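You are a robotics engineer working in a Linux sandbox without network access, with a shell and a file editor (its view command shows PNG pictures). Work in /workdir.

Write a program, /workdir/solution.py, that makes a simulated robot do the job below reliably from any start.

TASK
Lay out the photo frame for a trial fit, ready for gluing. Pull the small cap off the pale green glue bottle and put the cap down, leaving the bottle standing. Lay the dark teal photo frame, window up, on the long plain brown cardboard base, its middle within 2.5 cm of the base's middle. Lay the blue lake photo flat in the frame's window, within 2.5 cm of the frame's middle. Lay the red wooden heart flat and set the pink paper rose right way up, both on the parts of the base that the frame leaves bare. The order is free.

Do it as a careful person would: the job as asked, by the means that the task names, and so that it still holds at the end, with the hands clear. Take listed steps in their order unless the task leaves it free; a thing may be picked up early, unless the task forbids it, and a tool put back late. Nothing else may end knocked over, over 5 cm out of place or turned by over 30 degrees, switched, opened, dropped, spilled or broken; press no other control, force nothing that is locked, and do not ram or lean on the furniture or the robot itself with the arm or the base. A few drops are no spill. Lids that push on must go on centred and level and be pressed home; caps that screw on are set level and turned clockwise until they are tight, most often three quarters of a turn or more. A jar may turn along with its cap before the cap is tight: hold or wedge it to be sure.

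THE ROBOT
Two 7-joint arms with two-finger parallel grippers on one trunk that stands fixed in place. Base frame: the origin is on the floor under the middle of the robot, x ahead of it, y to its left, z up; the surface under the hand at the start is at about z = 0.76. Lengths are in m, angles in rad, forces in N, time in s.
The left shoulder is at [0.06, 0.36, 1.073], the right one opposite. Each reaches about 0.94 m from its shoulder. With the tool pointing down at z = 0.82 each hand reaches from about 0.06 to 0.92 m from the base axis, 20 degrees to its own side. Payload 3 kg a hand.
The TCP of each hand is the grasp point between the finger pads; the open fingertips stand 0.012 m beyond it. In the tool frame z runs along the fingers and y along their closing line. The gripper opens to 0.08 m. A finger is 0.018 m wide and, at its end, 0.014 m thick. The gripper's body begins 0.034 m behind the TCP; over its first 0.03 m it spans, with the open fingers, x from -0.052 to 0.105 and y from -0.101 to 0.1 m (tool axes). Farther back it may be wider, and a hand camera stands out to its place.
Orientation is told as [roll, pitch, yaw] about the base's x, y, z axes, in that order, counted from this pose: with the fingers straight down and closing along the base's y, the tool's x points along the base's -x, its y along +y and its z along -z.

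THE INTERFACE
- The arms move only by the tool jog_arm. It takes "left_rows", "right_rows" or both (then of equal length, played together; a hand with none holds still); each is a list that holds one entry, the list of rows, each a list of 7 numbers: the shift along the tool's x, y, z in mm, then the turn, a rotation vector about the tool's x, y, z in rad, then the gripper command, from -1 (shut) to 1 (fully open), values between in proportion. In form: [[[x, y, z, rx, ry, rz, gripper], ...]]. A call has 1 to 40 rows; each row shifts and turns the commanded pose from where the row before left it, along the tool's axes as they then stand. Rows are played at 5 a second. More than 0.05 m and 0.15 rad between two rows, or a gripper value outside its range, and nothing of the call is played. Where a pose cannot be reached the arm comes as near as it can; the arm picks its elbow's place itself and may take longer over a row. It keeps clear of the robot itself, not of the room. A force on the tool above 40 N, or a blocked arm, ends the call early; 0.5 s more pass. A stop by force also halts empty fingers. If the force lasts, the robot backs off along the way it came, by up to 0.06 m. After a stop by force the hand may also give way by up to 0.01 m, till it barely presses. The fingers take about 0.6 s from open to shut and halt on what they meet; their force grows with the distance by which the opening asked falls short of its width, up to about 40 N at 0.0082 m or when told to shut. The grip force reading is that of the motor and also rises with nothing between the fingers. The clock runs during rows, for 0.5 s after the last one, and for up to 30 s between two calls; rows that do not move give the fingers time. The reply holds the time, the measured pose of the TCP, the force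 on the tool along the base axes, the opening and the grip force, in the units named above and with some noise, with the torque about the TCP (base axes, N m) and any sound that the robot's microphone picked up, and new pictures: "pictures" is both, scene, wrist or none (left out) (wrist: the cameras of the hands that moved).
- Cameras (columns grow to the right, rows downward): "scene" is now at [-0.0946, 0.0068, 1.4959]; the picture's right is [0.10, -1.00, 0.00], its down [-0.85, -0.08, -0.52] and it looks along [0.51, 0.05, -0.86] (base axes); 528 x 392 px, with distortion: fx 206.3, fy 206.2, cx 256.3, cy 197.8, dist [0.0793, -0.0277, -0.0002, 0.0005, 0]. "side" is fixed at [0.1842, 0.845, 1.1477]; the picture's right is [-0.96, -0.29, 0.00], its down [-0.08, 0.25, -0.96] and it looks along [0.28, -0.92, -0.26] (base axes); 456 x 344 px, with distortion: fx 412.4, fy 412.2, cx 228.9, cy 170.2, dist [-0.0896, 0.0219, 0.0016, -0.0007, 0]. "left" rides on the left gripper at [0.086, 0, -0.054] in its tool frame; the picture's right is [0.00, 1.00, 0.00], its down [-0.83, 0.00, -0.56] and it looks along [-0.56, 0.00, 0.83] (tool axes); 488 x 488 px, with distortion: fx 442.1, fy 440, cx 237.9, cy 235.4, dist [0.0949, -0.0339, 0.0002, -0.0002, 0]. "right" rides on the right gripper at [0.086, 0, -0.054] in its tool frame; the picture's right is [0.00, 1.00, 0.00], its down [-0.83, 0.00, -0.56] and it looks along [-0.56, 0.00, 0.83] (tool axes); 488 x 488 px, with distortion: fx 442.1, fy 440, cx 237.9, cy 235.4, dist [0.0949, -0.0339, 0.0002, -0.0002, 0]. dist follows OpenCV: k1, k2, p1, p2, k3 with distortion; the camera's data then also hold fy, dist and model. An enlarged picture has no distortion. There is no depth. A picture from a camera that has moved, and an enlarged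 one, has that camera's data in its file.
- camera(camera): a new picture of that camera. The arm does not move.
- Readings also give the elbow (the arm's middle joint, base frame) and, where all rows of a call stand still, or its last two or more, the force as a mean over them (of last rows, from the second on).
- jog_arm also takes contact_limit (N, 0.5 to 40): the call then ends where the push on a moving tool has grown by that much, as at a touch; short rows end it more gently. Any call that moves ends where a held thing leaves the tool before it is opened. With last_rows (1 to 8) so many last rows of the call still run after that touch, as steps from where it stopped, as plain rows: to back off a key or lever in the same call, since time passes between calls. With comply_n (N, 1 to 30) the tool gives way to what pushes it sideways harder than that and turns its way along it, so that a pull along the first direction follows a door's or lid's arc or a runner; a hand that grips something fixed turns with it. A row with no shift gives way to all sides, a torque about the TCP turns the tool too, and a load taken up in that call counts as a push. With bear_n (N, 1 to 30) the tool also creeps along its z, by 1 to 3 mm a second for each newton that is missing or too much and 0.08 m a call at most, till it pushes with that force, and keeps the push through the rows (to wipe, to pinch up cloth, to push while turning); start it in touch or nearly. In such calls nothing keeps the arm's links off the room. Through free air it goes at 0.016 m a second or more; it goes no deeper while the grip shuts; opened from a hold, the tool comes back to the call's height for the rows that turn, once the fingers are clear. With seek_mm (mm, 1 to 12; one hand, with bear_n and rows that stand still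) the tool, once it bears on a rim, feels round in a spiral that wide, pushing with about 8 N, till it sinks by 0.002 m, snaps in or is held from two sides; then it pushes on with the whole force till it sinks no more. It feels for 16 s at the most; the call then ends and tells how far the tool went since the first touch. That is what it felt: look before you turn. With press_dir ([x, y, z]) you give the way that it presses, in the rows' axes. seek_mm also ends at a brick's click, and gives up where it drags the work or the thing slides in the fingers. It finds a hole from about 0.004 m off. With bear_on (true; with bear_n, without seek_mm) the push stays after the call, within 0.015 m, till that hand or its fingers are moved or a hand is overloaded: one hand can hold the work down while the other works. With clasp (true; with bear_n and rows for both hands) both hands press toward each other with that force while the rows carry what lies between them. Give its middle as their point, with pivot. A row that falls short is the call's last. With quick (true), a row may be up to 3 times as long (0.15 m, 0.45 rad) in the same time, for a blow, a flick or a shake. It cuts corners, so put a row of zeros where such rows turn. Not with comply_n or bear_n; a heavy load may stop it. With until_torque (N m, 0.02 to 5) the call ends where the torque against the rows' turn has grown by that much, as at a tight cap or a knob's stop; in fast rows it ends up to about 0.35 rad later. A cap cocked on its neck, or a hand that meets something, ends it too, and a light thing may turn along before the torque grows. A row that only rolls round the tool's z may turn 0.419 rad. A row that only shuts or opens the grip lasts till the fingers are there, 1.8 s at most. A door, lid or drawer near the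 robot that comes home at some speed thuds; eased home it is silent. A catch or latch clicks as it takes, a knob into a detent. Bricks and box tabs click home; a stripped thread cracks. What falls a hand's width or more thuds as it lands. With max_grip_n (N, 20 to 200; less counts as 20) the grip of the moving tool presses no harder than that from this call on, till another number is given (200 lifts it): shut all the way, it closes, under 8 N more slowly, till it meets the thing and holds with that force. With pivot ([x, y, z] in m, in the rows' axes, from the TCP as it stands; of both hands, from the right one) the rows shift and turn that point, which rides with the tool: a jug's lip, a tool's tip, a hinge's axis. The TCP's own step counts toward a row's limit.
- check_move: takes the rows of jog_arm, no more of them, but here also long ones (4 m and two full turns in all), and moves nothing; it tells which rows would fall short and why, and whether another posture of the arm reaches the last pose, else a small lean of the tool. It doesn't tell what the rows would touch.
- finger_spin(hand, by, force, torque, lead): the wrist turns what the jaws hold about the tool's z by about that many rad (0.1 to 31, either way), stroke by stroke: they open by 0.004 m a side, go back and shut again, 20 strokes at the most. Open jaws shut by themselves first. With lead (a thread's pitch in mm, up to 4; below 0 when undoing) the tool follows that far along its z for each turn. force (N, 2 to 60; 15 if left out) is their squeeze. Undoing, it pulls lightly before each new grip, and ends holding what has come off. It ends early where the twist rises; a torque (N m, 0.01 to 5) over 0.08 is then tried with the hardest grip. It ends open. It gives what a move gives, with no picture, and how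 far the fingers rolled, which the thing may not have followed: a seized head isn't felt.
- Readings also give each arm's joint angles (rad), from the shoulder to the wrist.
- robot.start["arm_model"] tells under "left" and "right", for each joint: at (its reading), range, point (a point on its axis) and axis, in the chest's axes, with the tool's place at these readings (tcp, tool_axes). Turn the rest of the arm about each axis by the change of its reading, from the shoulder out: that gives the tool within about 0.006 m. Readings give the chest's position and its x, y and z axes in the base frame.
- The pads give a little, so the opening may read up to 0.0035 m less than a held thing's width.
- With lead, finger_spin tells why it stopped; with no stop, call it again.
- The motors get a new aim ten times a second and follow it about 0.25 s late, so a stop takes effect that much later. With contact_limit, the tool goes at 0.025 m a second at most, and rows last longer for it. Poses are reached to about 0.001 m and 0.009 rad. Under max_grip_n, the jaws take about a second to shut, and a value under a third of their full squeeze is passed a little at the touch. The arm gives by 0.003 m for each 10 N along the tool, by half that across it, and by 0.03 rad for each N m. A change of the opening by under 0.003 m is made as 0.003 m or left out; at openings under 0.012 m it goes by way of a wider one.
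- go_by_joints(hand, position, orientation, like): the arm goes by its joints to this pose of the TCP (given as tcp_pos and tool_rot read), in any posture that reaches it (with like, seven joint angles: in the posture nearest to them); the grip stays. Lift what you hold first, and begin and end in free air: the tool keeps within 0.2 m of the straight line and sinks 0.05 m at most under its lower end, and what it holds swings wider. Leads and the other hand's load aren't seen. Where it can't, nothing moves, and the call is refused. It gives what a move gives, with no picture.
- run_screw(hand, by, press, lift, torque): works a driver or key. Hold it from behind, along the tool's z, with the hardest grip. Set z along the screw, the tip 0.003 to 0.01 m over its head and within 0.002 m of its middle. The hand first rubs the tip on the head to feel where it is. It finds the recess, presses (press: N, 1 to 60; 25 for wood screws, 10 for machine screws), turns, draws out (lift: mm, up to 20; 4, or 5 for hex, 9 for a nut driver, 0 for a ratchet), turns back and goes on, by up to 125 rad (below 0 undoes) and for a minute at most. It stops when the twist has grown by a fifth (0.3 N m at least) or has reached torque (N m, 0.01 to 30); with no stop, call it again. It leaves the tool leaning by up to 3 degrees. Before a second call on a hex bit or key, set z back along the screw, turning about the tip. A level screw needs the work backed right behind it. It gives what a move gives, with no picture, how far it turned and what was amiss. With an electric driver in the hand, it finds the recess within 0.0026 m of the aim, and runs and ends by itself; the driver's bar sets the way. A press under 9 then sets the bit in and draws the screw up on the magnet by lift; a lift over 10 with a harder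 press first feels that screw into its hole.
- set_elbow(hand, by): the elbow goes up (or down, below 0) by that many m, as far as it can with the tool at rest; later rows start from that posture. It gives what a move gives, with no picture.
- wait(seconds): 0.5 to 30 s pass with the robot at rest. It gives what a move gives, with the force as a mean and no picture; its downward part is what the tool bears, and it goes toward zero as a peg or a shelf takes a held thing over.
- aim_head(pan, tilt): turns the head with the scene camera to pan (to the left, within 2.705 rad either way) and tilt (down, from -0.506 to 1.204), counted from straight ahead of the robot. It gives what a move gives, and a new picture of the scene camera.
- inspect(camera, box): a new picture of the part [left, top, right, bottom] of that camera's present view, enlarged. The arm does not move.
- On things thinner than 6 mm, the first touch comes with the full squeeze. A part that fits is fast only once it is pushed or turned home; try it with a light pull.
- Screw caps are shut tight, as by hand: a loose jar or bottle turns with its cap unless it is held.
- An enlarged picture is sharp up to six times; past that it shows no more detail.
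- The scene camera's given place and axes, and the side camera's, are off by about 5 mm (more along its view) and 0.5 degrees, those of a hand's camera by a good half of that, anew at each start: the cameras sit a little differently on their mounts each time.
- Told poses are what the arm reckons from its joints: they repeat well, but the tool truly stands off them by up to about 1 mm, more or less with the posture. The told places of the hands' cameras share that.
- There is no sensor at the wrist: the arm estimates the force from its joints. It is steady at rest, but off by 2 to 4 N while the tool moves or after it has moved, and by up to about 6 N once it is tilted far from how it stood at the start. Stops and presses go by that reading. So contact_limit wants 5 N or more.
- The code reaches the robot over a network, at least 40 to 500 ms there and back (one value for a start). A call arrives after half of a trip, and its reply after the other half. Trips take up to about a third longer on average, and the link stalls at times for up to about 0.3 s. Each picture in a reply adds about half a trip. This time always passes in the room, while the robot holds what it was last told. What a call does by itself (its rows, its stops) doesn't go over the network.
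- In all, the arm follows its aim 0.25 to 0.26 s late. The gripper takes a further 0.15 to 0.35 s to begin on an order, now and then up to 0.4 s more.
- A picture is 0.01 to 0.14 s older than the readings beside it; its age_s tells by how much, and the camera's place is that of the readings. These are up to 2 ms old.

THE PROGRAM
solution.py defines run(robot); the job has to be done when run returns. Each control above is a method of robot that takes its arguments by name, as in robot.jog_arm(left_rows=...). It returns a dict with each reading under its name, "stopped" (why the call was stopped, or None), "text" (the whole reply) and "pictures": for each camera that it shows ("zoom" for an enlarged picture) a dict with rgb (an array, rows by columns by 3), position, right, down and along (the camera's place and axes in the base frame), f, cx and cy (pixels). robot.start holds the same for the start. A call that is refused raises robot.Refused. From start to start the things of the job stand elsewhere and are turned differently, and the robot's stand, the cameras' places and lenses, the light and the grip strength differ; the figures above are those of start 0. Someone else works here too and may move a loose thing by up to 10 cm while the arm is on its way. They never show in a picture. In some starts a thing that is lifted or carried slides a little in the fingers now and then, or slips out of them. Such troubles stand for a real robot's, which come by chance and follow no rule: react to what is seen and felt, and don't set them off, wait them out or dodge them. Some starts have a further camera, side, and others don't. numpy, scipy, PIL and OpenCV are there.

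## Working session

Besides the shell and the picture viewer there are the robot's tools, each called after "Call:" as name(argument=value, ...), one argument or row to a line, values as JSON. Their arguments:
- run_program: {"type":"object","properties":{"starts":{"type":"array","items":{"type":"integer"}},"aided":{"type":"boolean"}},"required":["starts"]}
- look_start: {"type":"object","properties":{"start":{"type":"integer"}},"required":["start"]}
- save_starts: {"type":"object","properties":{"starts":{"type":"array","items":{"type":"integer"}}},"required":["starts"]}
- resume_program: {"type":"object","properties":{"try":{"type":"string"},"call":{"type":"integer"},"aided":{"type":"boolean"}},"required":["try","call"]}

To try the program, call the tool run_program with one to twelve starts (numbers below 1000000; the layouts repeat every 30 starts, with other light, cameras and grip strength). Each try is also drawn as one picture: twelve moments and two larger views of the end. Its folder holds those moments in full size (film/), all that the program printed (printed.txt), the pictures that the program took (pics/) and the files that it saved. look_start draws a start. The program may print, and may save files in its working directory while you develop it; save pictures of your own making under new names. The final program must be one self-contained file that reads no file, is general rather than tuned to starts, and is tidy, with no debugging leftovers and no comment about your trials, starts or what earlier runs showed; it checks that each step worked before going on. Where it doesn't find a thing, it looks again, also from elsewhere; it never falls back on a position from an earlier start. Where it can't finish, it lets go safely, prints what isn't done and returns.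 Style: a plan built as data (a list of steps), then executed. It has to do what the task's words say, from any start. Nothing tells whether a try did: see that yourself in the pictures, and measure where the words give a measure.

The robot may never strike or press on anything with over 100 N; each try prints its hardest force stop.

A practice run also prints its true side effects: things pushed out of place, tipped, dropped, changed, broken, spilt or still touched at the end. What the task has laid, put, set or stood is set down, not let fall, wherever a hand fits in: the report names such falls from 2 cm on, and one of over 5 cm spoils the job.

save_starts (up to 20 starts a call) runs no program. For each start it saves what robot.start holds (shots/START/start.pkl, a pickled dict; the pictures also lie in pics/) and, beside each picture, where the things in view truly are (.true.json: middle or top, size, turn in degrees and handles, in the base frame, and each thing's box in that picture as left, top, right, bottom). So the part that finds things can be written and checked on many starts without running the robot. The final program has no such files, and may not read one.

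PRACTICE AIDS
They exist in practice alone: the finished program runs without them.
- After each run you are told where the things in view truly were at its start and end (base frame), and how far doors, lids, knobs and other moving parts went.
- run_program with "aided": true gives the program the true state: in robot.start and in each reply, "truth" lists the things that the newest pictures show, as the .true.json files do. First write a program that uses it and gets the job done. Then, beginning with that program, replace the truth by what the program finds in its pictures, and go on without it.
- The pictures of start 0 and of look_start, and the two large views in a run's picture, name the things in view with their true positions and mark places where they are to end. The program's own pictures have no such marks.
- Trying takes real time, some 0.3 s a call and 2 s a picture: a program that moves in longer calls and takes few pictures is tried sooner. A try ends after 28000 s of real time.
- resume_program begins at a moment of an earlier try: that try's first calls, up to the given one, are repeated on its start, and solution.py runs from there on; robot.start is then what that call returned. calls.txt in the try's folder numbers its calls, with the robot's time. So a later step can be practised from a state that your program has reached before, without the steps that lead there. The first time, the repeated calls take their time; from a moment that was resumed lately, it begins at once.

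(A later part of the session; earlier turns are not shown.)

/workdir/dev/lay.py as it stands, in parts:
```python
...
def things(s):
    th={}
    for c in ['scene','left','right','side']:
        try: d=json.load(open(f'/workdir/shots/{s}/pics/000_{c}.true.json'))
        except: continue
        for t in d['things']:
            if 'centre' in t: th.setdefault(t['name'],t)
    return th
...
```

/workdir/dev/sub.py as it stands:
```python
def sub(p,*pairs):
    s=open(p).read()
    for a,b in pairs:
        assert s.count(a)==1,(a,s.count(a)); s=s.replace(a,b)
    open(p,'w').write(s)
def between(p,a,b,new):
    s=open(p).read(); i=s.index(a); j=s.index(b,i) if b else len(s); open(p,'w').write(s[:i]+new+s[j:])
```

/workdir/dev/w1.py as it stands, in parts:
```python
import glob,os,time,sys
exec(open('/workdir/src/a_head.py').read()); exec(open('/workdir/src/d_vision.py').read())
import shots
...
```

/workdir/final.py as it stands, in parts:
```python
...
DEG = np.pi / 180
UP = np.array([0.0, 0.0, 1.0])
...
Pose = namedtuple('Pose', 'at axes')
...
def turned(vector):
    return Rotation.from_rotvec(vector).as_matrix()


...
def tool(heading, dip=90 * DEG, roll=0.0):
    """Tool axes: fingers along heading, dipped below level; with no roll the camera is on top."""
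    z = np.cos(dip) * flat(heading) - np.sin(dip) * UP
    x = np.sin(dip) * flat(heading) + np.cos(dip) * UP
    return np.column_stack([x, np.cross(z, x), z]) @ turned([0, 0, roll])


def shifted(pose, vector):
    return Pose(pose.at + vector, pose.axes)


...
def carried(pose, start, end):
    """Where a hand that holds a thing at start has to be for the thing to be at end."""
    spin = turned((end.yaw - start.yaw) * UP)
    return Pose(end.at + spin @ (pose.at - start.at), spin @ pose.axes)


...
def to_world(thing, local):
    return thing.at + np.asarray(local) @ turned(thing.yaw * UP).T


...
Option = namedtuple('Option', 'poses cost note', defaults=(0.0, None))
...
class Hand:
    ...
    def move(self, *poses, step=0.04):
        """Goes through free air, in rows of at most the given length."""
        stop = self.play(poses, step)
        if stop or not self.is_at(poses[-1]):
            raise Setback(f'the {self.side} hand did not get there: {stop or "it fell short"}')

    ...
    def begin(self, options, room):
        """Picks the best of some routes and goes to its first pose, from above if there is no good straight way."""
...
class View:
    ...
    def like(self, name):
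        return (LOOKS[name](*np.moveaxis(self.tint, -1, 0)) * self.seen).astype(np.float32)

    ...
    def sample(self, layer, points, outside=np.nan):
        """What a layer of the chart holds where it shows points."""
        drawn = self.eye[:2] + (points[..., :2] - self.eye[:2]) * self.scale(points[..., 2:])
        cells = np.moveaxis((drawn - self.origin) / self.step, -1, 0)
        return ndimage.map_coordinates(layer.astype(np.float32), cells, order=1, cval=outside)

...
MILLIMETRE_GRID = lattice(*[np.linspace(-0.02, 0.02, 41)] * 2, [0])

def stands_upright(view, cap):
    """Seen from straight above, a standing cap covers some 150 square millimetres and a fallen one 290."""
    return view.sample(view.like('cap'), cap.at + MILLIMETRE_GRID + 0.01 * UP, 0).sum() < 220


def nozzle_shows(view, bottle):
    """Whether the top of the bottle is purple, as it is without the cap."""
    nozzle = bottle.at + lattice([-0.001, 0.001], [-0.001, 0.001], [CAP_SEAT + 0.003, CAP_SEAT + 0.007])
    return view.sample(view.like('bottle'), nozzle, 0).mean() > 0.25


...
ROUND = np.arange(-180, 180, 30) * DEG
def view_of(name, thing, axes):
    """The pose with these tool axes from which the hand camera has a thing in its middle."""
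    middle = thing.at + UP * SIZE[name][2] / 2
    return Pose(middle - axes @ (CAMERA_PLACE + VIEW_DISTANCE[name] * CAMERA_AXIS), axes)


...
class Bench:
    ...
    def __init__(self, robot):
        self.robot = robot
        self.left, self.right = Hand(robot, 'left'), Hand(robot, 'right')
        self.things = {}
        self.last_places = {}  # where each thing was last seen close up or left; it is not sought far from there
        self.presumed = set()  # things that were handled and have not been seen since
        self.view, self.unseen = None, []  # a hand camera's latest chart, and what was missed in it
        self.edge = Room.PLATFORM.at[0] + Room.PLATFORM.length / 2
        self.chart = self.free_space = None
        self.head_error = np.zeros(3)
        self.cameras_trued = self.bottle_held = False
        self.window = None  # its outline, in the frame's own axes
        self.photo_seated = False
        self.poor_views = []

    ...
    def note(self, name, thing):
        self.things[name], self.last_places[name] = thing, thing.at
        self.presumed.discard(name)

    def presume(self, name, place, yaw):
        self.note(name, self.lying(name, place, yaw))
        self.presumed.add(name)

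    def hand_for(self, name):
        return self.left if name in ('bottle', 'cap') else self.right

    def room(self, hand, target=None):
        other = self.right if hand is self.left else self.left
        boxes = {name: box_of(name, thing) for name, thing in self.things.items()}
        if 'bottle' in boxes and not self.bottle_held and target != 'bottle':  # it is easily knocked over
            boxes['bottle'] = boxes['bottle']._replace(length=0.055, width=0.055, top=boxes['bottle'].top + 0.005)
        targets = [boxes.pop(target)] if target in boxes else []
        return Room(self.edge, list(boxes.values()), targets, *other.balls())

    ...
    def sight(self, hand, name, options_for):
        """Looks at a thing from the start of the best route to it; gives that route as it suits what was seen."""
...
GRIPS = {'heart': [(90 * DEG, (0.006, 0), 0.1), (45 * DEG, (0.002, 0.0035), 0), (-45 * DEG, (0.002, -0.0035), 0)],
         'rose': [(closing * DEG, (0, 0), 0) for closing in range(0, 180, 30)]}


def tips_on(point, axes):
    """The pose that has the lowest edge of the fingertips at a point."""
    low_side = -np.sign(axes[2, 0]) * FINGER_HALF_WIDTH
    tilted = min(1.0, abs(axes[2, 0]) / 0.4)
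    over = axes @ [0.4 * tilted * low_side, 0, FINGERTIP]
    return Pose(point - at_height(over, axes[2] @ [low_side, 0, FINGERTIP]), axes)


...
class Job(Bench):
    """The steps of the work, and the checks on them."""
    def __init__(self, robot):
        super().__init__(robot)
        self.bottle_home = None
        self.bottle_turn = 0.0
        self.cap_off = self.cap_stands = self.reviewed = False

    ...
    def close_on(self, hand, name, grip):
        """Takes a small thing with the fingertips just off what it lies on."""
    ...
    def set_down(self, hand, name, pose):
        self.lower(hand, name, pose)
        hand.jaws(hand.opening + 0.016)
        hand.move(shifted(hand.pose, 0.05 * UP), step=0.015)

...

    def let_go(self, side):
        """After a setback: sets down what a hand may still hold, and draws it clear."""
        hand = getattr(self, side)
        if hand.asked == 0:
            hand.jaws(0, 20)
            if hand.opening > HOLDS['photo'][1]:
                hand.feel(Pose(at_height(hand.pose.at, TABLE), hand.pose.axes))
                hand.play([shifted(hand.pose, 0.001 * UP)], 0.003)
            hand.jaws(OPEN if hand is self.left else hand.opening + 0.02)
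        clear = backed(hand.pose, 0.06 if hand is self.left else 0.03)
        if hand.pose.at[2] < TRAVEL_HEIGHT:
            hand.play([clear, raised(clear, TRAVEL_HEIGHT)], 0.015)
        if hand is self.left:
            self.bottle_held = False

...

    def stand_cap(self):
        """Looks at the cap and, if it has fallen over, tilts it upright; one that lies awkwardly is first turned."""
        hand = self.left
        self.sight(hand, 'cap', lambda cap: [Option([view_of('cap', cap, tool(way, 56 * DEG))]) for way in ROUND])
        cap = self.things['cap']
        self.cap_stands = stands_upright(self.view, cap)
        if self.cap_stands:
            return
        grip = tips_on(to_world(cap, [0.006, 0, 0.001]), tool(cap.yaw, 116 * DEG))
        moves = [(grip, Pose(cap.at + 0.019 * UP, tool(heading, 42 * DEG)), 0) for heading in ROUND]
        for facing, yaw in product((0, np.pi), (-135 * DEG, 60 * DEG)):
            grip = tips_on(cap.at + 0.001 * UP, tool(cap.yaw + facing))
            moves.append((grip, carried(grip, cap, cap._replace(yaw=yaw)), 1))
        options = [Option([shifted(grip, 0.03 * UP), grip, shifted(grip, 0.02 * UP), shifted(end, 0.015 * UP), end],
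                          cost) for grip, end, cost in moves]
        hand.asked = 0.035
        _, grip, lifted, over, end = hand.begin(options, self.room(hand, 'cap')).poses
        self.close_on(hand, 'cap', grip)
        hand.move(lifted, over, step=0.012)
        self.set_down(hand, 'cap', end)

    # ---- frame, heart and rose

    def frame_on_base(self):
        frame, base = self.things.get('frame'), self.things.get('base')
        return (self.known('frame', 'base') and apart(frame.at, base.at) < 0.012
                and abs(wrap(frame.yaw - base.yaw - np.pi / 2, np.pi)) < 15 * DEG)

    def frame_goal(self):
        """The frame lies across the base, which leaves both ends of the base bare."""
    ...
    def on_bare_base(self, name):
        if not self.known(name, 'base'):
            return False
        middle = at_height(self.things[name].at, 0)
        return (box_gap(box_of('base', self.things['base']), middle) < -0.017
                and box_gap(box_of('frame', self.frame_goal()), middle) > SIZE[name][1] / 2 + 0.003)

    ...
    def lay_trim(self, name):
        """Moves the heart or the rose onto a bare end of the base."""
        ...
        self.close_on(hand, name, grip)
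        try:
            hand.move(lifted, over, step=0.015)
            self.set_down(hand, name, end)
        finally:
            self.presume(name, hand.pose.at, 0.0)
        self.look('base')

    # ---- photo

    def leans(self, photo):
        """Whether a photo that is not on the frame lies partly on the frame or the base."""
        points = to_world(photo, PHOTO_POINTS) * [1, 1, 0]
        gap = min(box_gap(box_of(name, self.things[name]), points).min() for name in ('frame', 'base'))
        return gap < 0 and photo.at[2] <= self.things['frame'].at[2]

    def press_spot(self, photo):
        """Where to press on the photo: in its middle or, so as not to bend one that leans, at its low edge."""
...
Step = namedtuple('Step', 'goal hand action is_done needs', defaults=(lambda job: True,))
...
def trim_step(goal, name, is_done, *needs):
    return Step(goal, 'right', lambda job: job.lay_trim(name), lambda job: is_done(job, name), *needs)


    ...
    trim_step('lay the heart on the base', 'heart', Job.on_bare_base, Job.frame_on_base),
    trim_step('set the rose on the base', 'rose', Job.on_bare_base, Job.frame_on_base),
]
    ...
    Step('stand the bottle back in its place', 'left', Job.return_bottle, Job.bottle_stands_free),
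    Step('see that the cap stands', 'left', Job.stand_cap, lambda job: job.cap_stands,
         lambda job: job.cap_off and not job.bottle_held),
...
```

```bash
cd /workdir && for f in dev/mka.sh dev/spy.py dev/exp_rose.py dev/exp_cap2.py dev/mock.py dev/mk2.sh dev/sub.py dev/roset.py; do echo "=== $f"; cat $f; done; ls runs | tail -20
```

```text
=== dev/mka.sh
cd /workdir; cat src/[a-g]_*.py > final.py; cat final.py dev/spy.py "$@" > solution.py; python3 -c "import solution"
=== dev/spy.py


# ======== development only: logs calls, pictures and errors against the truth
import pickle, traceback
NAMES={'bottle':'glue bottle','frame':'photo frame','base':'cardboard base','photo':'lake photo','heart':'wooden heart','rose':'rolled paper rose','cap':'glue bottle cap'}
TRUTH={}; SHOTS=[]; LOG=[]
def log(*a): LOG.append(' '.join(map(str,a)))
def note(rep):
    tr=rep.get('truth')
    if tr:
        if isinstance(tr,dict): tr=tr.get('things',tr)
        for t in tr:
            if 'centre' in t: TRUTH[t['name']]=t
    return rep
def true_thing(name):
    t=TRUTH.get(NAMES[name])
    if t is None: return None
    if name=='photo':
        c=np.array(t['own_corners']); return Thing(np.r_[c.mean(0)[:2],c[:,2].min()],bearing(c[2]+c[3]-c[1]-c[0]))
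    return Thing(np.r_[t['centre'][:2],t['foot_top_z'][0]],(t['yaw']+90-5*(name=='base'))*DEG)
class Spy:
    def __init__(s,robot):
        s.r=robot; s.start=note(robot.start); s.Refused=robot.Refused; s.n=0; s.tag='survey'; s.job=None
    def __getattr__(s,k):
        def call(**a):
            s.n+=1
            rep=note(getattr(s.r,k)(**a))
            for c,p in (rep.get('pictures') or {}).items():
                SHOTS.append(dict(call=s.n,tag='survey' if c in('scene','zoom') else s.tag,cam=c,pic={k:v for k,v in p.items() if k!='rgb'},png=cv2.imencode('.png',p['rgb'])[1],truth={n:true_thing(n) and tuple(true_thing(n)) for n in NAMES},
                    known={n:tuple(t) for n,t in s.job.things.items()},edge=s.job.edge,error=getattr(s.job,c).pose.axes@getattr(s.job,c).camera_error if c in('left','right') else s.job.head_error))
            if k in('jog_arm','go_by_joints'):
                h=a.get('hand') or ('left' if 'left_rows' in a else 'right')
                log(f"  {s.n} t={rep['t']} {k[:3]} {h[0]} n={len(a.get(h+'_rows',[[]])[0])} p={rep[h+'_tcp_pos']} F={rep[h+'_contact_force']} op={rep[h+'_opening']} {rep['stopped'] or ''}")
            return rep
        return call
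_spot,_spotted,_see,_measure,_edge,_true,_carry_out,_run,_init=spot,Bench.spotted,Bench.see,Bench.measure,Bench.look_at_edge,Bench.true_cameras,carry_out,run,Job.__init__
def spot(view,name,*a):
    r=_spot(view,name,*a); view.score=r[0]; return r
def miss(name,t):
    T=true_thing(name)
    if not t: return 'NONE'
    return f'{np.round(t.at,4)} {t.yaw/DEG:.1f}'+('' if T is None else f' err {np.round(1000*(t.at-T.at),1)} {wrap(t.yaw-T.yaw,2*np.pi if name=="heart" else np.pi)/DEG*(name not in("rose","bottle")):.1f}')
def bow():
    t=TRUTH.get('lake photo')
    return '' if not t else f" corners {[round(1000*(c[2]-TABLE)) for c in t['own_corners']]} top {round(1000*(t['top_z']-TABLE))}"
def spotted(self,view,name,allowed):
    t=_spotted(self,view,name,allowed)
    if view.eye[2]>1.4: log(' survey',name,f'{view.score:.2f}',miss(name,t))
    return t
def see(self,view,name):
    r=_see(self,view,name); log(' see',self.robot.n,name,f'{view.score:.2f}',miss(name,r and self.things[name]),bow() if name=='photo' else f"tilt {TRUTH.get(NAMES['cap'],{}).get('tilt')}" if name=='cap' else ''); return r
def measure(self,hand,name):
    self.robot.tag=name; r=_measure(self,hand,name)
    if name in('frame','photo') and self.window: log(' window',np.round(1000*self.window.thing.at[:2],1),np.round(self.window.sides,1),round(self.window.scale,3),'seated',self.photo_seated)
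    return r
def look_at_edge(self):
    self.robot.tag='edge'; e=self.edge; _edge(self); log(' edge',round(e,4),'->',round(self.edge,4))
def true_cameras(self):
    _true(self); log(' trued',np.round(1000*self.right.camera_error,1),np.round(1000*self.head_error,1))
def init(self,robot): _init(self,robot); robot.job=self
Bench.spotted,Bench.see,Bench.measure,Bench.look_at_edge,Job.__init__=spotted,see,measure,look_at_edge,init
PLAN=[s._replace(action=true_cameras) if s.action is _true else s for s in PLAN]
def carry_out(job,step):
    if not step.is_done(job): log('STEP',step.goal,job.robot.n)
    _carry_out(job,step)
_print=print
def print(*a): log('PRINT',*a); _print(*a)
def run(robot):
    try: _run(Spy(robot))
    except Exception: print(traceback.format_exc())
    finally:
        open('log.txt','w').write('\n'.join(LOG)+'\n'); pickle.dump(SHOTS,open('shots.pkl','wb'))
=== dev/exp_rose.py

def rose_truth():
    t=TRUTH['rolled paper rose']; return {k:v for k,v in t.items() if k in('centre','tilt','yaw','size','top_z','foot_top_z','up','axis','lean','own_corners')}
def top_look(job):
    hand=job.right
    for _ in range(2):
        job.robot.camera(camera='right'); t=true_thing('rose'); job.things['rose']=t
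        hand.asked=OPEN
        hand.begin([Option([view_of('rose',t,tool(way,56*DEG))]) for way in ROUND],job.room(hand,'rose'))
        job.robot.tag='rosetop'; hand.picture(); job.robot.tag='x'
        log('TOP',job.robot.n,rose_truth())
        if apart(true_thing('rose').at,t.at)<0.01: break
    return true_thing('rose')
def tip(job,rng,home):
    hand=job.right; t=top_look(job)
    turn=rng.choice([96,104,110]) if TRUTH['rolled paper rose']['tilt']<20 else 80; lift={80:0.008,96:0.025,104:0.04,110:0.055}[turn]
    opts=[]
    for way in ROUND:
        grip=tips_on(t.at+0.001*UP,tool(way,116*DEG))
        for w2 in ROUND:
            end=Pose(home+(0.018+lift)*UP,tool(w2,(116-turn)*DEG))
            opts.append(Option([shifted(grip,0.03*UP),grip,shifted(grip,0.02*UP),shifted(end,0.015*UP),end],rng.uniform(0,0.5),(way,w2)))
    opts=[opts[i] for i in rng.choice(len(opts),40,replace=False)]
    hand.asked=0.045
    r=hand.begin(opts,job.room(hand,'rose')); _,grip,lifted,over,end=r.poses
    hand.feel(grip,step=0.003); hand.jaws(0,20); log('TIP',np.round(np.array(r.note)/DEG),turn,lift,hand.opening)
    hand.move(lifted,over,step=0.012); hand.move(end,step=0.006); hand.jaws(0.045); hand.move(shifted(end,0.05*UP),step=0.015)
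def experiment(job):
    rng=np.random.default_rng(int(1e4*job.right.pose.at[0]+1e5*job.edge))
    c=lattice(np.arange(0.42,0.6,0.02),np.arange(-0.38,-0.1,0.02),[TABLE]); home=c[np.argmax(np.minimum(job.space(c,'rose'),c[:,0]-job.edge))]
    for k in range(10):
        try: tip(job,rng,home)
        except Setback as e: log('SETBACK',e); job.let_go('right')
    top_look(job)
UNCAPPING=LAYING=TIDYING=[]
PLAN=[PLAN[0],Step('exp','right',lambda job:(experiment(job),setattr(job,'reviewed',True)),lambda job:job.reviewed)]
=== dev/exp_cap2.py

# ======== development only: knocks the standing cap over, then has it stood up
def topple(job):
    hand=job.left; rng=np.random.default_rng(job.robot.n); cap=job.things['cap']; way=rng.uniform(0,7); opts=[]
    for h in ROUND:
        g=tips_on(cap.at+0.009*UP,tool(h)); e=Pose(np.array([0.46+rng.uniform(-.02,.06),0.27,TABLE+0.04]),tool(h,(90+rng.choice([-35,28]))*DEG)); 
        opts.append(Option([shifted(g,0.04*UP),g,shifted(g,0.04*UP),e],rng.uniform(0,.5)))
    hand.asked=0.04; r=hand.begin(opts,job.room(hand,'cap')); hand.feel(r.poses[1],step=0.004); hand.jaws(0,20)
    e=r.poses[3]; hand.play(r.poses[2:],0.015); hand.jaws(0.05); hand.play([raised(hand.pose,0.9)],0.03); job.presume('cap',e.at,0); job.cap_stands=False
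def carry_fast(job,goal):
    start=job.held_bottle(); *way,end=job.bottle_way(start,goal); job.left.move(*way,step=0.012); job.lower(job.left,'bottle',end); job.presume('bottle',*job.held_bottle()); job.bottle_turn+=wrap(job.things['bottle'].yaw-start.yaw)
Job.carry_bottle=carry_fast
PLAN=PLAN[:4]+TIDYING[:3]+4*[Step('topple','left',topple,lambda job: not job.cap_stands),TIDYING[2]]
=== dev/mock.py
"""Kinematic stand-in for the robot: only for checking routes offline."""
import sys,time,io,contextlib,importlib.util,numpy as np
sys.path.insert(0,'/workdir/dev'); import lay
spec=importlib.util.spec_from_file_location('S',sys.argv[1]); S=importlib.util.module_from_spec(spec); spec.loader.exec_module(S)
from scipy.spatial.transform import Rotation as Rot
DEG=S.DEG
class Mock:
    Refused=RuntimeError
    def __init__(m,s,jit=0):
        st=lay.start(s%30); th=lay.things(s%30); rng=np.random.default_rng(s)
        m.T={k:S.Thing(S.at_height(th[n]['centre'],0.76),(th[n].get('yaw',-83)+90)*DEG) for k,n in S.NAMES.items() if k!='cap'}
        m.edge=m.T['photo'].at[0]-0.38
        if s>=30:
            k=['base','heart','rose','frame','bottle'][(s//30-1)%5]
            for _ in range(200):
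                t=S.Thing(m.T[k].at+rng.uniform(0.04,0.1)*S.flat(rng.uniform(0,7)),m.T[k].yaw+rng.uniform(-.5,.5))
                P=S.to_world(t,S.lattice(np.linspace(-.5,.5,7),np.linspace(-.5,.5,5),[0])*S.SIZE[k])*[1,1,0]
                if P[:,0].min()>m.edge+0.01 and all(S.box_gap(S.box_of(o,m.T[o]),P).min()>0.015 for o in m.T if o!=k) and t.at[0]<0.92: m.T[k]=t; break
        m.arm={h:S.Arm(st['arm_model'][h],np.array(st['chest position'])) for h in('left','right')}
        m.q={h:np.array(st[h+'_joint angles']) for h in m.arm}; m.op={h:0.08 for h in m.arm}; m.held={h:None for h in m.arm}
        m.t=0; m.calls=0; m.pic=st['pictures']; m.swings=0; m.minlim=9; m.npic=0
        m.start={**st,**m.rep()}
    def pose(m,h):
        a,R=m.arm[h].forward(m.q[h][None])[:2]; return S.Pose(a[0],R[0])
    def rep(m,stop=None):
        r={'t':round(m.t,1),'stopped':stop}
        for h in m.arm:
            p=m.pose(h); r[h+'_tcp_pos']=np.round(p.at,4).tolist(); r[h+'_tool_rot']=Rot.from_matrix(p.axes@S.TOOL_AT_REST).as_euler('xyz').tolist()
            r[h+'_joint angles']=m.q[h].tolist(); r[h+'_opening']=m.op[h]; r[h+'_contact_force']=[0,0,0]; r[h+'_grip_force']=20
        S.true_thing=lambda n: m.T.get(n)
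        return r
    def support(m,p,skip=None):
        z=0.76
        for k in('base','frame'):
            if k!=skip and S.box_gap(S.box_of(k,m.T[k]),p*[1,1,0])<0: z=max(z,m.T[k].at[2]+(0.01 if k=='base' else 0.004))
        return z
    def jog_arm(m,**a):
        h='left' if 'left_rows' in a else 'right'; rows=a[h+'_rows'][0]; p=m.pose(h); m.calls+=1; m.t+=0.8; stop=None
        assert len(rows)<=40
        for r in rows:
            assert np.linalg.norm(r[:3])<=50 and np.linalg.norm(r[3:6])<=0.15
            old=p; p=S.Pose(p.at+p.axes@r[:3]/1000,p.axes@S.turned(r[3:6])); m.t+=max(0.2,np.linalg.norm(r[:3])/25 if 'contact_limit' in a else 0)
            q=m.q[h][None]
            for _ in range(4): q,_m=m.arm[h].follow(q,S.Pose(p.at[None],p.axes[None]))
            m.q[h]=q[0]; m.minlim=min(m.minlim,np.minimum(q-m.arm[h].low,m.arm[h].high-q).min())
            k=m.held[h] or ('photo' if 'bear_n' in a else None)
            if k:
                d=p.axes@old.axes.T; m.T[k]=S.Thing(p.at+d@(m.T[k].at-old.at),m.T[k].yaw+Rot.from_matrix(d).as_rotvec()[2])
            w=(r[6]+1)*0.04
            if w<1e-6 and not m.held[h]:
                k=min(m.T,key=lambda k:np.linalg.norm(m.T[k].at+[0,0,0.06*(k=='bottle')]-p.at)-{'frame':.04,'photo':.04,'base':-1}.get(k,0))
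                if k=='bottle' and h=='right': k='cap'; m.T[k]=S.Thing(m.T['bottle'].at+[0,0,.109],0)
                m.held[h]=k; m.op[h]={'cap':.0126,'bottle':.038,'heart':.027,'rose':.024,'frame':.0187,'photo':.0017}[k]; m.t+=2
            elif w>1e-6:
                k=m.held[h]; m.op[h]=w; m.held[h]=None
                if k=='photo': m.T[k]=S.Thing(m.T['frame'].at+[0,0,.004],m.T['frame'].yaw)
                elif k: m.T[k]=m.T[k]._replace(at=S.at_height(m.T[k].at,m.support(m.T[k].at,k)))
            if 'contact_limit' in a:
                k=m.held[h]; low=m.T[k].at if k else min(S.fingertips(p,m.op[h]),key=lambda v:v[2])
                if low[2]<m.support(m.T[k].at if k else p.at,k)-0.0001 and p.at[0]>m.edge: stop='force'; break
        return m.rep(stop)
    def go_by_joints(m,hand,position,orientation,like):
        m.t+=1.5+np.abs(m.q[hand]-like).max(); m.q[hand]=np.array(like); m.calls+=1; m.swings+=1; return m.rep()
    def camera(m,camera): m.calls+=1; m.npic+=1; return {**m.rep(),'pictures':m.pic}
    def aim_head(m,**a): return m.camera('scene')
    def inspect(m,**a): return m.camera('scene')
class FakeView:
    eye=np.array([0,0,1.]); score=1
    def balance(s,e): return s
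    def table_edge(s,*a): return M.edge+0.002
    def sample(s,l,p,o): return np.ones(np.shape(p)[:-1])
S.hand_view=lambda p: FakeView()
def f_see(self,view,name):
    t=M.T[name]; old=self.things.get(name)
    if old and name not in S.PATCH: t=t._replace(yaw=old.yaw+S.wrap(t.yaw-old.yaw,np.pi))
    self.things[name]=t; self.presumed.discard(name); return True
def f_survey(self,ruled_out=()):
    self.park(self.right); self.bottle_held or self.park(self.left)
    if self.chart is None: self.edge=M.edge
    self.chart=FakeView()
    for n in S.SURVEYED: self.things.setdefault(n,M.T[n])
S._see=f_see; S.Bench.survey=f_survey; S.PLAN[0]=S.PLAN[0]._replace(action=f_survey)
S.lies_within=lambda v,r,p: S.apart(r.at,p.at)<0.012; S.refine=lambda v,n,t: t; S.nozzle_shows=lambda v,b: 'cap' in M.T
S.stands_upright=lambda v,c: True; S.held_collar=lambda p: np.ones(3,bool)
S.window_outline=lambda v,f: S.Outline(f,np.ones(4),1.0)
class Quiet(S.Spy):
    def __getattr__(s,k):
        def call(**a):
            rep=getattr(s.r,k)(**a)
            if k in('jog_arm','go_by_joints'):
                h=a.get('hand') or ('left' if 'left_rows' in a else 'right'); print(' ',k,h,rep['t'],rep[h+'_tcp_pos'],np.round(rep[h+'_joint angles'],2),rep['stopped'] or '')
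            return rep
        return call
S.Spy=Quiet; S.log=print; S.print=print
import os; os.chdir('/tmp')
for s in eval(sys.argv[2]):
    M=m=Mock(s); t0=time.time(); f=io.StringIO()
    with contextlib.redirect_stdout(f): S.run(m)
    out=f.getvalue(); step=''; bad=[]
    for l in out.splitlines():
        if l.startswith('STEP'): step=l
        if l.startswith(('Trying','Not done','Traceback','PRESS')): bad.append(l)
    if len(sys.argv)>3: print(out)
    print(s,f'sim {m.t:.0f}s calls {m.calls} pics {m.npic} swings {m.swings} lim {m.minlim:.2f} cpu {time.time()-t0:.0f}s',bad or '',flush=True)
=== dev/mk2.sh
cd /workdir/dev; (OMP_NUM_THREADS=1 python3 mock.py ${3:-../solution.py} "range($1,$2,2)" > /tmp/a.txt &  OMP_NUM_THREADS=1 python3 mock.py ${3:-../solution.py} "range($1+1,$2,2)" > /tmp/b.txt; wait); sort -n /tmp/a.txt /tmp/b.txt > /tmp/c.txt
grep '\[' /tmp/c.txt | cut -c1-260; awk '{s+=$3; c+=$5; w+=$9; n++; if($11<0.02)l++} END{print n,"runs: sim",s/n,"calls",c/n,"swings",w/n,"at limit",l}' /tmp/c.txt
=== dev/sub.py
def sub(p,*pairs):
    s=open(p).read()
    for a,b in pairs:
        assert s.count(a)==1,(a,s.count(a)); s=s.replace(a,b)
    open(p,'w').write(s)
def between(p,a,b,new):
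    s=open(p).read(); i=s.index(a); j=s.index(b,i) if b else len(s); open(p,'w').write(s[:i]+new+s[j:])
=== dev/roset.py
import sys,numpy as np,cv2,importlib.util,shots,re
sys.path.insert(0,'/workdir'); from mont import mont
spec=importlib.util.spec_from_file_location('S','/workdir/final.py'); S=importlib.util.module_from_spec(spec); spec.loader.exec_module(S)
G=S.MILLIMETRE_GRID
ims=[]; up=[]; dn=[]
for run in sys.argv[1:]:
    tilt={int(m[0]):int(m[1]) for m in re.findall(r"TOP (\d+) .*'tilt': (\d+)",open(f'/workdir/runs/{run}/log.txt').read())}
    for s in shots.load(run):
        if s['tag']!='rosetop': continue
        v=S.hand_view(s['pic']).balance(s['edge']); sc,t=S.spot(v,'rose',v.seen,0.76)
        if t is None: print('missed',run,s['call']); continue
        disc=G[np.hypot((G[:,0]+0.0028)/0.0075,G[:,1]/0.0092)<1]+0.011*S.UP
        gs=[t._replace(yaw=y) for y in np.arange(0,360,10)*S.DEG]
        sp=np.array([v.sample(v.logs[...,1],S.to_world(g,disc),0).std() for g in gs]); g=gs[sp.argmin()]
        core=v.sample(v.logs[...,1],t.at+G[np.hypot(G[:,0],G[:,1])<0.005]+0.011*S.UP,0).std()
        (dn if tilt[s['call']]>20 else up).append((sc,sp.min(),core))
        if tilt[s['call']]>20:
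            im=cv2.resize(s['pic']['rgb'][185:285,188:288],None,fx=2,fy=2,interpolation=cv2.INTER_CUBIC)
            P=np.array(S.pixels_of(s['pic'],S.to_world(g,np.array([[0,0,.011],[.018,0,.011]])))).T; P=((P-[188,185])*2).astype(int)
            cv2.arrowedLine(im,tuple(P[0].tolist()),tuple(P[1].tolist()),(255,255,0),1); ims.append(im)
for n,a in(('up',up),('down',dn)): print(n,len(a),np.round(np.min(a,0),3),np.round(np.max(a,0),3))
mont(ims,7,'/tmp/m.png',1.0)
025_start42
025_start47
026_start60
026_start61
026_start62
026_start63
026_start64
026_start65
026_start66
026_start67
026_start68
026_start69
026_start83
026_start89
027_start0
027_start11
027_start23
028_start0
028_start11
028_start23
```

```bash
cd /workdir && for r in 027_start0 027_start11 027_start23 028_start0 028_start11 028_start23; do echo == $r; grep -E "TOP|TIP|SETBACK" runs/$r/log.txt | sed -E "s/'centre': (\[[^]]*\]).*'tilt': ([0-9]+).*/\1 tilt \2/" | cut -c1-120; done; sed -n 300,312p src/f_work.py; cat runs/026_start65/printed.txt
```

```text
== 027_start0
TOP 10 {[0.339, -0.341, 0.766] tilt 0
TIP [  30. -120.] 60 0.004 0.0
TOP 22 {[0.276, -0.263, 0.766] tilt 0
SETBACK the right hand did not get there: stopped in row 4 (right hand): the force on the tool passed its limit at 40 N 
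TOP 31 {[0.276, -0.263, 0.766] tilt 0
TIP [  0. -90.] 74 0.004 0.0231
TOP 42 {[0.421, -0.394, 0.766] tilt 0
TIP [ -30. -180.] 74 0.002 0.0231
TOP 54 {[0.398, -0.369, 0.766] tilt 0
TIP [  0. -60.] 74 0.002 0.0233
TOP 66 {[0.43, -0.389, 0.766] tilt 0
TIP [-30. -60.] 74 0.012 0.0233
TOP 78 {[0.431, -0.391, 0.766] tilt 0
TIP [  60. -150.] 74 0.002 0.0227
TOP 89 {[0.399, -0.382, 0.766] tilt 0
TIP [   0. -120.] 74 0.002 0.0225
TOP 101 {[0.407, -0.391, 0.766] tilt 0
== 027_start11
TOP 10 {[0.483, -0.359, 0.766] tilt 0
TIP [-120.   90.] 60 0.002 0.0233
TOP 21 {[0.461, -0.432, 0.766] tilt 0
TIP [ -90. -180.] 74 0.012 0.0234
SETBACK the right hand did not get there: stopped in row 13 (right hand): the held thing left the tool; the commanded po
TOP 33 {[0.449, -0.443, 0.766] tilt 0
TIP [ -60. -180.] 60 0.004 0.0232
TOP 45 {[0.442, -0.451, 0.766] tilt 0
TIP [-60. 150.] 74 0.012 0.0226
TOP 57 {[0.44, -0.439, 0.766] tilt 0
TIP [150. 120.] 74 0.004 0.0226
TOP 68 {[0.449, -0.433, 0.766] tilt 0
TIP [-90. 150.] 74 0.002 0.0227
SETBACK the right hand did not get there: stopped in row 17 (right hand): the held thing left the tool; the commanded po
TOP 79 {[0.445, -0.445, 0.766] tilt 0
TIP [150. 120.] 74 0.004 0.0227
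TOP 90 {[0.448, -0.429, 0.766] tilt 0
TIP [120. 150.] 74 0.002 0.0228
TOP 101 {[0.438, -0.438, 0.766] tilt 0
== 027_start23
TOP 10 {[0.398, -0.316, 0.766] tilt 0
TIP [  0. -90.] 60 0.004 0.0235
TOP 21 {[0.42, -0.466, 0.766] tilt 0
TIP [-120.  120.] 74 0.002 0.0
TOP 32 {[0.349, -0.491, 0.766] tilt 0
TIP [-90. 150.] 60 0.002 0.0
TOP 43 {[0.348, -0.472, 0.766] tilt 0
TIP [ -90. -150.] 74 0.002 0.0235
TOP 55 {[0.403, -0.461, 0.766] tilt 0
TIP [ 60. 120.] 74 0.012 0.0232
TOP 66 {[0.409, -0.429, 0.766] tilt 0
TIP [-90. -60.] 74 0.004 0.0232
TOP 77 {[0.432, -0.467, 0.766] tilt 0
TIP [  60. -150.] 74 0.004 0.0228
TOP 89 {[0.401, -0.462, 0.766] tilt 0
TIP [-60. -60.] 60 0.002 0.0235
TOP 101 {[0.429, -0.465, 0.766] tilt 0
== 028_start0
TOP 10 {[0.339, -0.341, 0.766] tilt 0
TIP [ -30. -180.] 110 0.055 0.0
TOP 21 {[0.336, -0.245, 0.766] tilt 0
TIP [   0. -120.] 110 0.055 0.0233
TOP 33 {[0.422, -0.355, 0.767] tilt 144
TIP [  60. -150.] 80 0.008 0.0233
TOP 46 {[0.404, -0.37, 0.767] tilt 144
TIP [-120.  150.] 80 0.008 0.0191
SETBACK the right hand did not get there: stopped in row 3 (right hand): the held thing left the tool; the commanded pos
TOP 60 {[0.412, -0.367, 0.767] tilt 144
TIP [ -60. -150.] 80 0.008 0.0189
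SETBACK the right hand did not get there: stopped in row 3 (right hand): the held thing left the tool; the commanded pos
TOP 73 {[0.429, -0.397, 0.767] tilt 144
TIP [-120.  -90.] 80 0.008 0.0185
SETBACK the right hand did not get there: stopped in row 3 (right hand): the held thing left the tool; the commanded pos
TOP 90 {[0.418, -0.387, 0.767] tilt 144
TIP [  30. -180.] 80 0.008 0.0191
TOP 104 {[0.423, -0.373, 0.766] tilt 0
TIP [ 60. 120.] 110 0.055 0.0233
TOP 115 {[0.425, -0.366, 0.767] tilt 144
TIP [-150. -120.] 80 0.008 0.0183
TOP 128 {[0.43, -0.358, 0.766] tilt 0
TIP [ 60. 120.] 104 0.04 0.0233
TOP 140 {[0.423, -0.365, 0.767] tilt 144
== 028_start11
TOP 10 {[0.483, -0.359, 0.766] tilt 0
TIP [-60. -60.] 104 0.04 0.0226
TOP 21 {[0.436, -0.114, 0.767] tilt 144
TIP [-90. -90.] 80 0.008 0.0153
TOP 35 {[0.455, -0.135, 0.767] tilt 144
TIP [-120.   90.] 80 0.008 0.0184
SETBACK the right hand did not get there: stopped in row 2 (right hand): the held thing left the tool; the commanded pos
TOP 49 {[0.478, -0.119, 0.766] tilt 0
TIP [ -90. -150.] 110 0.055 0.023
TOP 60 {[0.446, -0.117, 0.767] tilt 144
TIP [-120.  -90.] 80 0.008 0.0217
TOP 74 {[0.445, -0.116, 0.766] tilt 0
TIP [-120.  120.] 104 0.04 0.0231
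TOP 86 {[0.443, -0.125, 0.767] tilt 144
TIP [-60. -90.] 80 0.008 0.0191
TOP 99 {[0.449, -0.139, 0.767] tilt 144
TIP [-90. 150.] 80 0.008 0.0222
TOP 113 {[0.426, -0.107, 0.767] tilt 144
TIP [-120.  150.] 80 0.008 0.0183
TOP 127 {[0.451, -0.114, 0.766] tilt 0
TIP [ 30. -90.] 110 0.055 0.0233
TOP 139 {[0.444, -0.11, 0.767] tilt 144
== 028_start23
TOP 10 {[0.398, -0.316, 0.766] tilt 0
TIP [ -30. -150.] 110 0.055 0.0235
TOP 21 {[0.424, -0.378, 0.767] tilt 144
TIP [ -90. -150.] 80 0.008 0.0
TOP 34 {[0.429, -0.408, 0.766] tilt 0
TIP [ -90. -120.] 104 0.04 0.0228
TOP 46 {[0.421, -0.371, 0.767] tilt 144
TIP [ 60. 120.] 80 0.008 0.023
TOP 59 {[0.412, -0.365, 0.767] tilt 144
TIP [ -60. -120.] 80 0.008 0.0235
TOP 73 {[0.422, -0.376, 0.766] tilt 0
TIP [ 60. 150.] 104 0.04 0.0235
TOP 85 {[0.425, -0.383, 0.767] tilt 144
TIP [-60. -30.] 80 0.008 0.0005
TOP 101 {[0.436, -0.325, 0.766] tilt 0
TIP [ -30. -120.] 110 0.055 0.023
TOP 112 {[0.427, -0.373, 0.767] tilt 144
TIP [-180. -150.] 80 0.008 0.0154
TOP 125 {[0.412, -0.401, 0.767] tilt 144
TIP [60. 60.] 80 0.008 0.0
TOP 138 {[0.369, -0.439, 0.766] tilt 0

        def options(frame):
            found = []
            for side, facing, crossing in product((-1, 1), (0, np.pi), (-np.pi / 2, np.pi / 2)):
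                for axes, cost in leanings(frame.yaw + facing, frame.at, hand.arm.shoulder):
                    grip = tips_on(to_world(frame, [0, side * border, WINDOW_FLOOR + 0.002]), axes)
                    poses = transfer('frame', frame, Thing(base.at + SIZE['base'][2] * UP, base.yaw + crossing), grip)
                    crowding = sum(self.finger_cost(pose, 0.04, 'frame') for pose in (grip, poses[-1]))
                    found.append(Option(poses, cost + crowding))
            return found

        _, above, grip, lifted, over, end = self.sight(hand, 'frame', options).poses
        frame = self.things['frame']
Trying to set the rose on the base: the rose is not in the fingers (opening 0.0000 m).
Trying to set the rose on the base: the right hand did not get there: stopped in row 9 (right hand): the held thing left the tool; the commanded pose is now the measured one.
All done.
```

```bash
cd /workdir && python3 dev/roset.py 028_start0 028_start11 028_start23 027_start0 027_start11 027_start23; grep -n -A40 "STEP set the rose" runs/026_start65/log.txt | head -70
```

```text
up 40 [0.707 0.243 0.13 ] [0.762 0.503 0.506]
down 20 [0.677 0.018 0.012] [0.727 0.116 0.192]
141:STEP set the rose on the base 135
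142-  136 t=225.1 jog r n=8 p=[0.5269, -0.2986, 0.861] F=[1.2, -0.4, 2.0] op=0.0797 
143- see 137 rose 0.77 [ 0.5383 -0.2915  0.76  ] 0.0 
144-  138 t=226.9 jog r n=5 p=[0.538, -0.2917, 0.7981] F=[-0.2, -0.4, -0.4] op=0.0428 
145-  139 t=227.6 jog r n=1 p=[0.5381, -0.2913, 0.7891] F=[0.7, 0.3, 0.6] op=0.0428 
146-  140 t=232.2 jog r n=25 p=[0.5379, -0.2914, 0.7723] F=[-0.8, -1.7, -0.2] op=0.0428 stopped in row 20 (right hand): the force on the tool changed by as much as was asked; the commanded pose now lies on the row's line, as far along as the tool got
147-  141 t=232.9 jog r n=1 p=[0.5379, -0.2915, 0.7723] F=[-0.9, -1.6, 0.1] op=0.0428 
148-  142 t=235.5 jog r n=4 p=[0.5388, -0.2914, 0.7733] F=[-0.7, -0.5, 0.5] op=0.0 
149-PRINT Trying to set the rose on the base: the rose is not in the fingers (opening 0.0000 m).
150-  143 t=236.8 jog r n=4 p=[0.5387, -0.2914, 0.7733] F=[-0.8, -0.6, 0.5] op=0.0 
151-  144 t=238.2 jog r n=2 p=[0.5387, -0.2914, 0.7733] F=[-0.8, -0.5, 0.4] op=0.0201 
152-  145 t=241.6 jog r n=14 p=[0.5374, -0.2919, 0.9699] F=[-0.4, -0.4, 1.3] op=0.0201 
153-  146 t=243.1 jog r n=4 p=[0.5229, -0.2917, 0.86] F=[0.9, 0.1, 1.6] op=0.08 
154- see 147 rose 0.50 [ 0.4802 -0.3573  0.76  ] 0.0 
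155-  148 t=244.9 jog r n=4 p=[0.468, -0.3652, 0.8611] F=[-0.4, -0.1, 0.1] op=0.08 
156- see 149 rose 0.79 [ 0.4793 -0.36    0.76  ] 0.0 
157-  150 t=246.7 jog r n=5 p=[0.4791, -0.3598, 0.7981] F=[0.3, -0.3, 1.9] op=0.0431 
158-  151 t=247.5 jog r n=1 p=[0.4792, -0.3609, 0.7896] F=[0.2, -0.8, 1.0] op=0.0431 
159-  152 t=251.9 jog r n=25 p=[0.4791, -0.3604, 0.7722] F=[0.0, -0.4, 2.2] op=0.0431 stopped in row 20 (right hand): the force on the tool changed by as much as was asked; the commanded pose now lies on the row's line, as far along as the tool got
160-  153 t=252.7 jog r n=1 p=[0.4792, -0.3602, 0.7733] F=[-0.2, -0.1, 1.8] op=0.0431 
161-  154 t=255.1 jog r n=4 p=[0.479, -0.36, 0.773] F=[-0.4, -0.1, 1.9] op=0.0229 
162-  155 t=257.2 jog r n=16 p=[0.5394, -0.3157, 0.8023] F=[-0.4, -1.2, 0.8] op=0.0161 stopped in row 9 (right hand): the held thing left the tool; the commanded pose is now the measured one
163-PRINT Trying to set the rose on the base: the right hand did not get there: stopped in row 9 (right hand): the held thing left the tool; the commanded pose is now the measured one.
164-  156 t=258.6 jog r n=4 p=[0.5394, -0.3158, 0.8025] F=[0.1, -1.2, 0.9] op=0.0 
165-  157 t=259.9 jog r n=2 p=[0.5394, -0.3158, 0.8025] F=[0.1, -1.2, 1.0] op=0.0201 
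166-  158 t=263.1 jog r n=13 p=[0.5395, -0.3157, 0.9694] F=[0.5, -0.1, 2.0] op=0.0201 
167-  159 t=264.8 jog r n=3 p=[0.609, -0.2875, 1.0081] F=[0.1, -0.1, 0.6] op=0.08 
168- see 160 frame 0.62 [ 0.7128 -0.233   0.77  ] -76.8 
169- see 160 base 0.66 [ 0.7114 -0.2335  0.76  ] 14.2 
170- see 160 heart 0.95 [ 0.7985 -0.2113  0.77  ] 336.0 
171-  161 t=266.9 jog r n=5 p=[0.5262, -0.3246, 0.8612] F=[1.0, -0.9, 1.0] op=0.08 
172- see 162 rose 0.66 [ 0.5319 -0.3308  0.76  ] 0.0 
173-  163 t=268.6 jog r n=5 p=[0.5325, -0.3305, 0.7978] F=[-0.7, -1.1, 2.1] op=0.0428 
174-  164 t=269.4 jog r n=1 p=[0.532, -0.3302, 0.7891] F=[-1.2, -0.9, 1.8] op=0.0428 
175-  165 t=274.1 jog r n=25 p=[0.5319, -0.3305, 0.7724] F=[0.6, -1.3, 1.8] op=0.0428 stopped in row 21 (right hand): the force on the tool changed by as much as was asked; the commanded pose now lies on the row's line, as far along as the tool got
176-  166 t=274.9 jog r n=1 p=[0.5319, -0.3305, 0.7724] F=[0.6, -1.5, 1.3] op=0.0431 
177-  167 t=277.6 jog r n=4 p=[0.5319, -0.3304, 0.7725] F=[1.0, -1.2, 0.7] op=0.0195 
178-  168 t=280.5 jog r n=12 p=[0.6281, -0.2541, 0.8041] F=[-0.2, -0.2, 0.6] op=0.0195 
179-  169 t=284.7 jog r n=18 p=[0.6278, -0.2545, 0.7824] F=[0.5, -0.4, 0.5] op=0.0195 
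180-  170 t=285.9 jog r n=2 p=[0.6278, -0.2544, 0.7823] F=[-0.2, -0.2, 0.2] op=0.0353 
181-  171 t=287.2 jog r n=4 p=[0.6272, -0.2547, 0.8319] F=[-0.2, -0.6, -0.1] op=0.0353 
```

```bash
cd /workdir && cp -r src /tmp/src_before_rose && cp final.py final_before_rose.py && cat > /tmp/ed.py <<'EOF'
import sys; sys.path.insert(0,'/workdir/dev')
from sub import *
between('/workdir/src/d_vision.py','def stands_upright(','def nozzle_shows(','''def fallen_cap(view, cap):
    """The cap if it lies on its side: from straight above it then covers some 290 square millimetres, not 150."""
    return cap if view.sample(view.like('cap'), cap.at + MILLIMETRE_GRID + 0.01 * UP, 0).sum() > 220 else None


def overturned_rose(view, rose):
    """The rose, with its yaw toward the petals, if from straight above it shows the even disc of its underside."""
    x, y, _ = MILLIMETRE_GRID.T
    disc = MILLIMETRE_GRID[np.hypot((x + 0.0028) / 0.0075, y / 0.0092) < 1] + 0.011 * UP
    guesses = [rose._replace(yaw=yaw) for yaw in np.arange(0, 360, 10) * DEG]
    spreads = [view.sample(view.logs[..., 1], to_world(guess, disc), 0).std() for guess in guesses]
    return guesses[np.argmin(spreads)] if min(spreads) < 0.17 else None


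''')
sub('/workdir/src/e_job.py',
("""        self.view, self.unseen =""","""        self.upright = set()  # things that were seen to stand and have not been handled since
        self.view, self.unseen ="""),
("""        self.presumed.add(name)

    def hand_for""","""        self.presumed.add(name)
        self.upright.discard(name)

    def hand_for"""))
between('/workdir/src/f_work.py','    def stand_cap(self):','    # ---- frame, heart and rose','')
sub('/workdir/src/f_work.py',
("""         'rose': [(closing * DEG, (0, 0), 0) for closing in range(0, 180, 30)]}
""","""         'rose': [(closing * DEG, (0, 0), 0) for closing in range(0, 180, 30)]}
# How to tell a fallen thing, the opening and how far toward its top to take it, and the dip and height to let it go at.
RIGHTING = {'cap': (fallen_cap, 0.035, 0.006, 42 * DEG, 0.019), 'rose': (overturned_rose, 0.043, 0.0, 36 * DEG, 0.026)}
"""),
("self.cap_off = self.cap_stands = self.reviewed = False","self.cap_off = self.reviewed = False"),
("""    def let_go(self, side):""",'''    def stands(self, name):
        """Looks at the cap or the rose from straight above; tells whether it is upright."""
        self.sight(self.hand_for(name), name,
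                   lambda thing: [Option([view_of(name, thing, tool(way, 56 * DEG))]) for way in ROUND])
        fallen = RIGHTING[name][0](self.view, self.things[name])
        if fallen:
            self.note(name, fallen)
        else:
            self.upright.add(name)
        return not fallen

    def stand_up(self, name):
        """Tilts a fallen cap or rose upright; one that lies awkwardly for that is only turned."""
        hand, thing = self.hand_for(name), self.things[name]
        _, width, offset, dip, height = RIGHTING[name]
        grip = tips_on(to_world(thing, [offset, 0, 0.001]), tool(thing.yaw, 116 * DEG))
        moves = [(grip, Pose(thing.at + height * UP, tool(heading, dip)), 0) for heading in ROUND]
        for facing, yaw in product((0, np.pi), np.sign(hand.arm.shoulder[1]) * np.array([-135, 60]) * DEG):
            grip = tips_on(thing.at + 0.001 * UP, tool(thing.yaw + facing))
            moves.append((grip, carried(grip, thing, thing._replace(yaw=yaw)), 1))
        options = [Option([shifted(grip, 0.03 * UP), grip, shifted(grip, 0.02 * UP), shifted(end, 0.015 * UP), end],
                          cost) for grip, end, cost in moves]
        hand.asked = width
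        _, grip, lifted, over, end = hand.begin(options, self.room(hand, name)).poses
        self.presume(name, *thing)
        self.close_on(hand, name, grip)
        hand.move(lifted, over, step=0.012)
        self.set_down(hand, name, end)

    def let_go(self, side):'''),
("""    # ---- frame, heart and rose""",'''    def stand_cap(self):
        if not self.stands('cap'):
            self.stand_up('cap')

    # ---- frame, heart and rose'''),
("""    # ---- photo
""",'''    def set_rose(self):
        if not self.stands('rose'):
            self.stand_up('rose')
        elif not self.on_bare_base('rose'):
            self.lay_trim('rose')

    def rose_is_set(self):
        return self.on_bare_base('rose') and 'rose' in self.upright

    # ---- photo
'''))
sub('/workdir/src/g_plan.py',
("""    trim_step('set the rose on the base', 'rose', Job.on_bare_base, Job.frame_on_base),""",
"""    Step('set the rose right way up on the base', 'right', Job.set_rose, Job.rose_is_set, Job.frame_on_base),"""),
("lambda job: job.cap_stands,","lambda job: 'cap' in job.upright,"))
EOF
python3 /tmp/ed.py && sed -i "s/S.stands_upright=lambda v,c: True;/S.RIGHTING={k:(lambda v,t: None,*r[1:]) for k,r in S.RIGHTING.items()};/" dev/mock.py && sed -i 's/job.cap_stands=False/pass/; s/lambda job: not job.cap_stands/lambda job: "cap" not in job.upright/' dev/exp_cap2.py && sh dev/mka.sh && awk 'length>120' final.py; sed -n '/def stand_cap/,/def frame_on_base/p' final.py; sh dev/mk2.sh 0 60
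```

```text
    def stand_cap(self):
        if not self.stands('cap'):
            self.stand_up('cap')

    # ---- frame, heart and rose

    def frame_on_base(self):
60 runs: sim 297.333 calls 202.917 swings 4.38333 at limit 4
```

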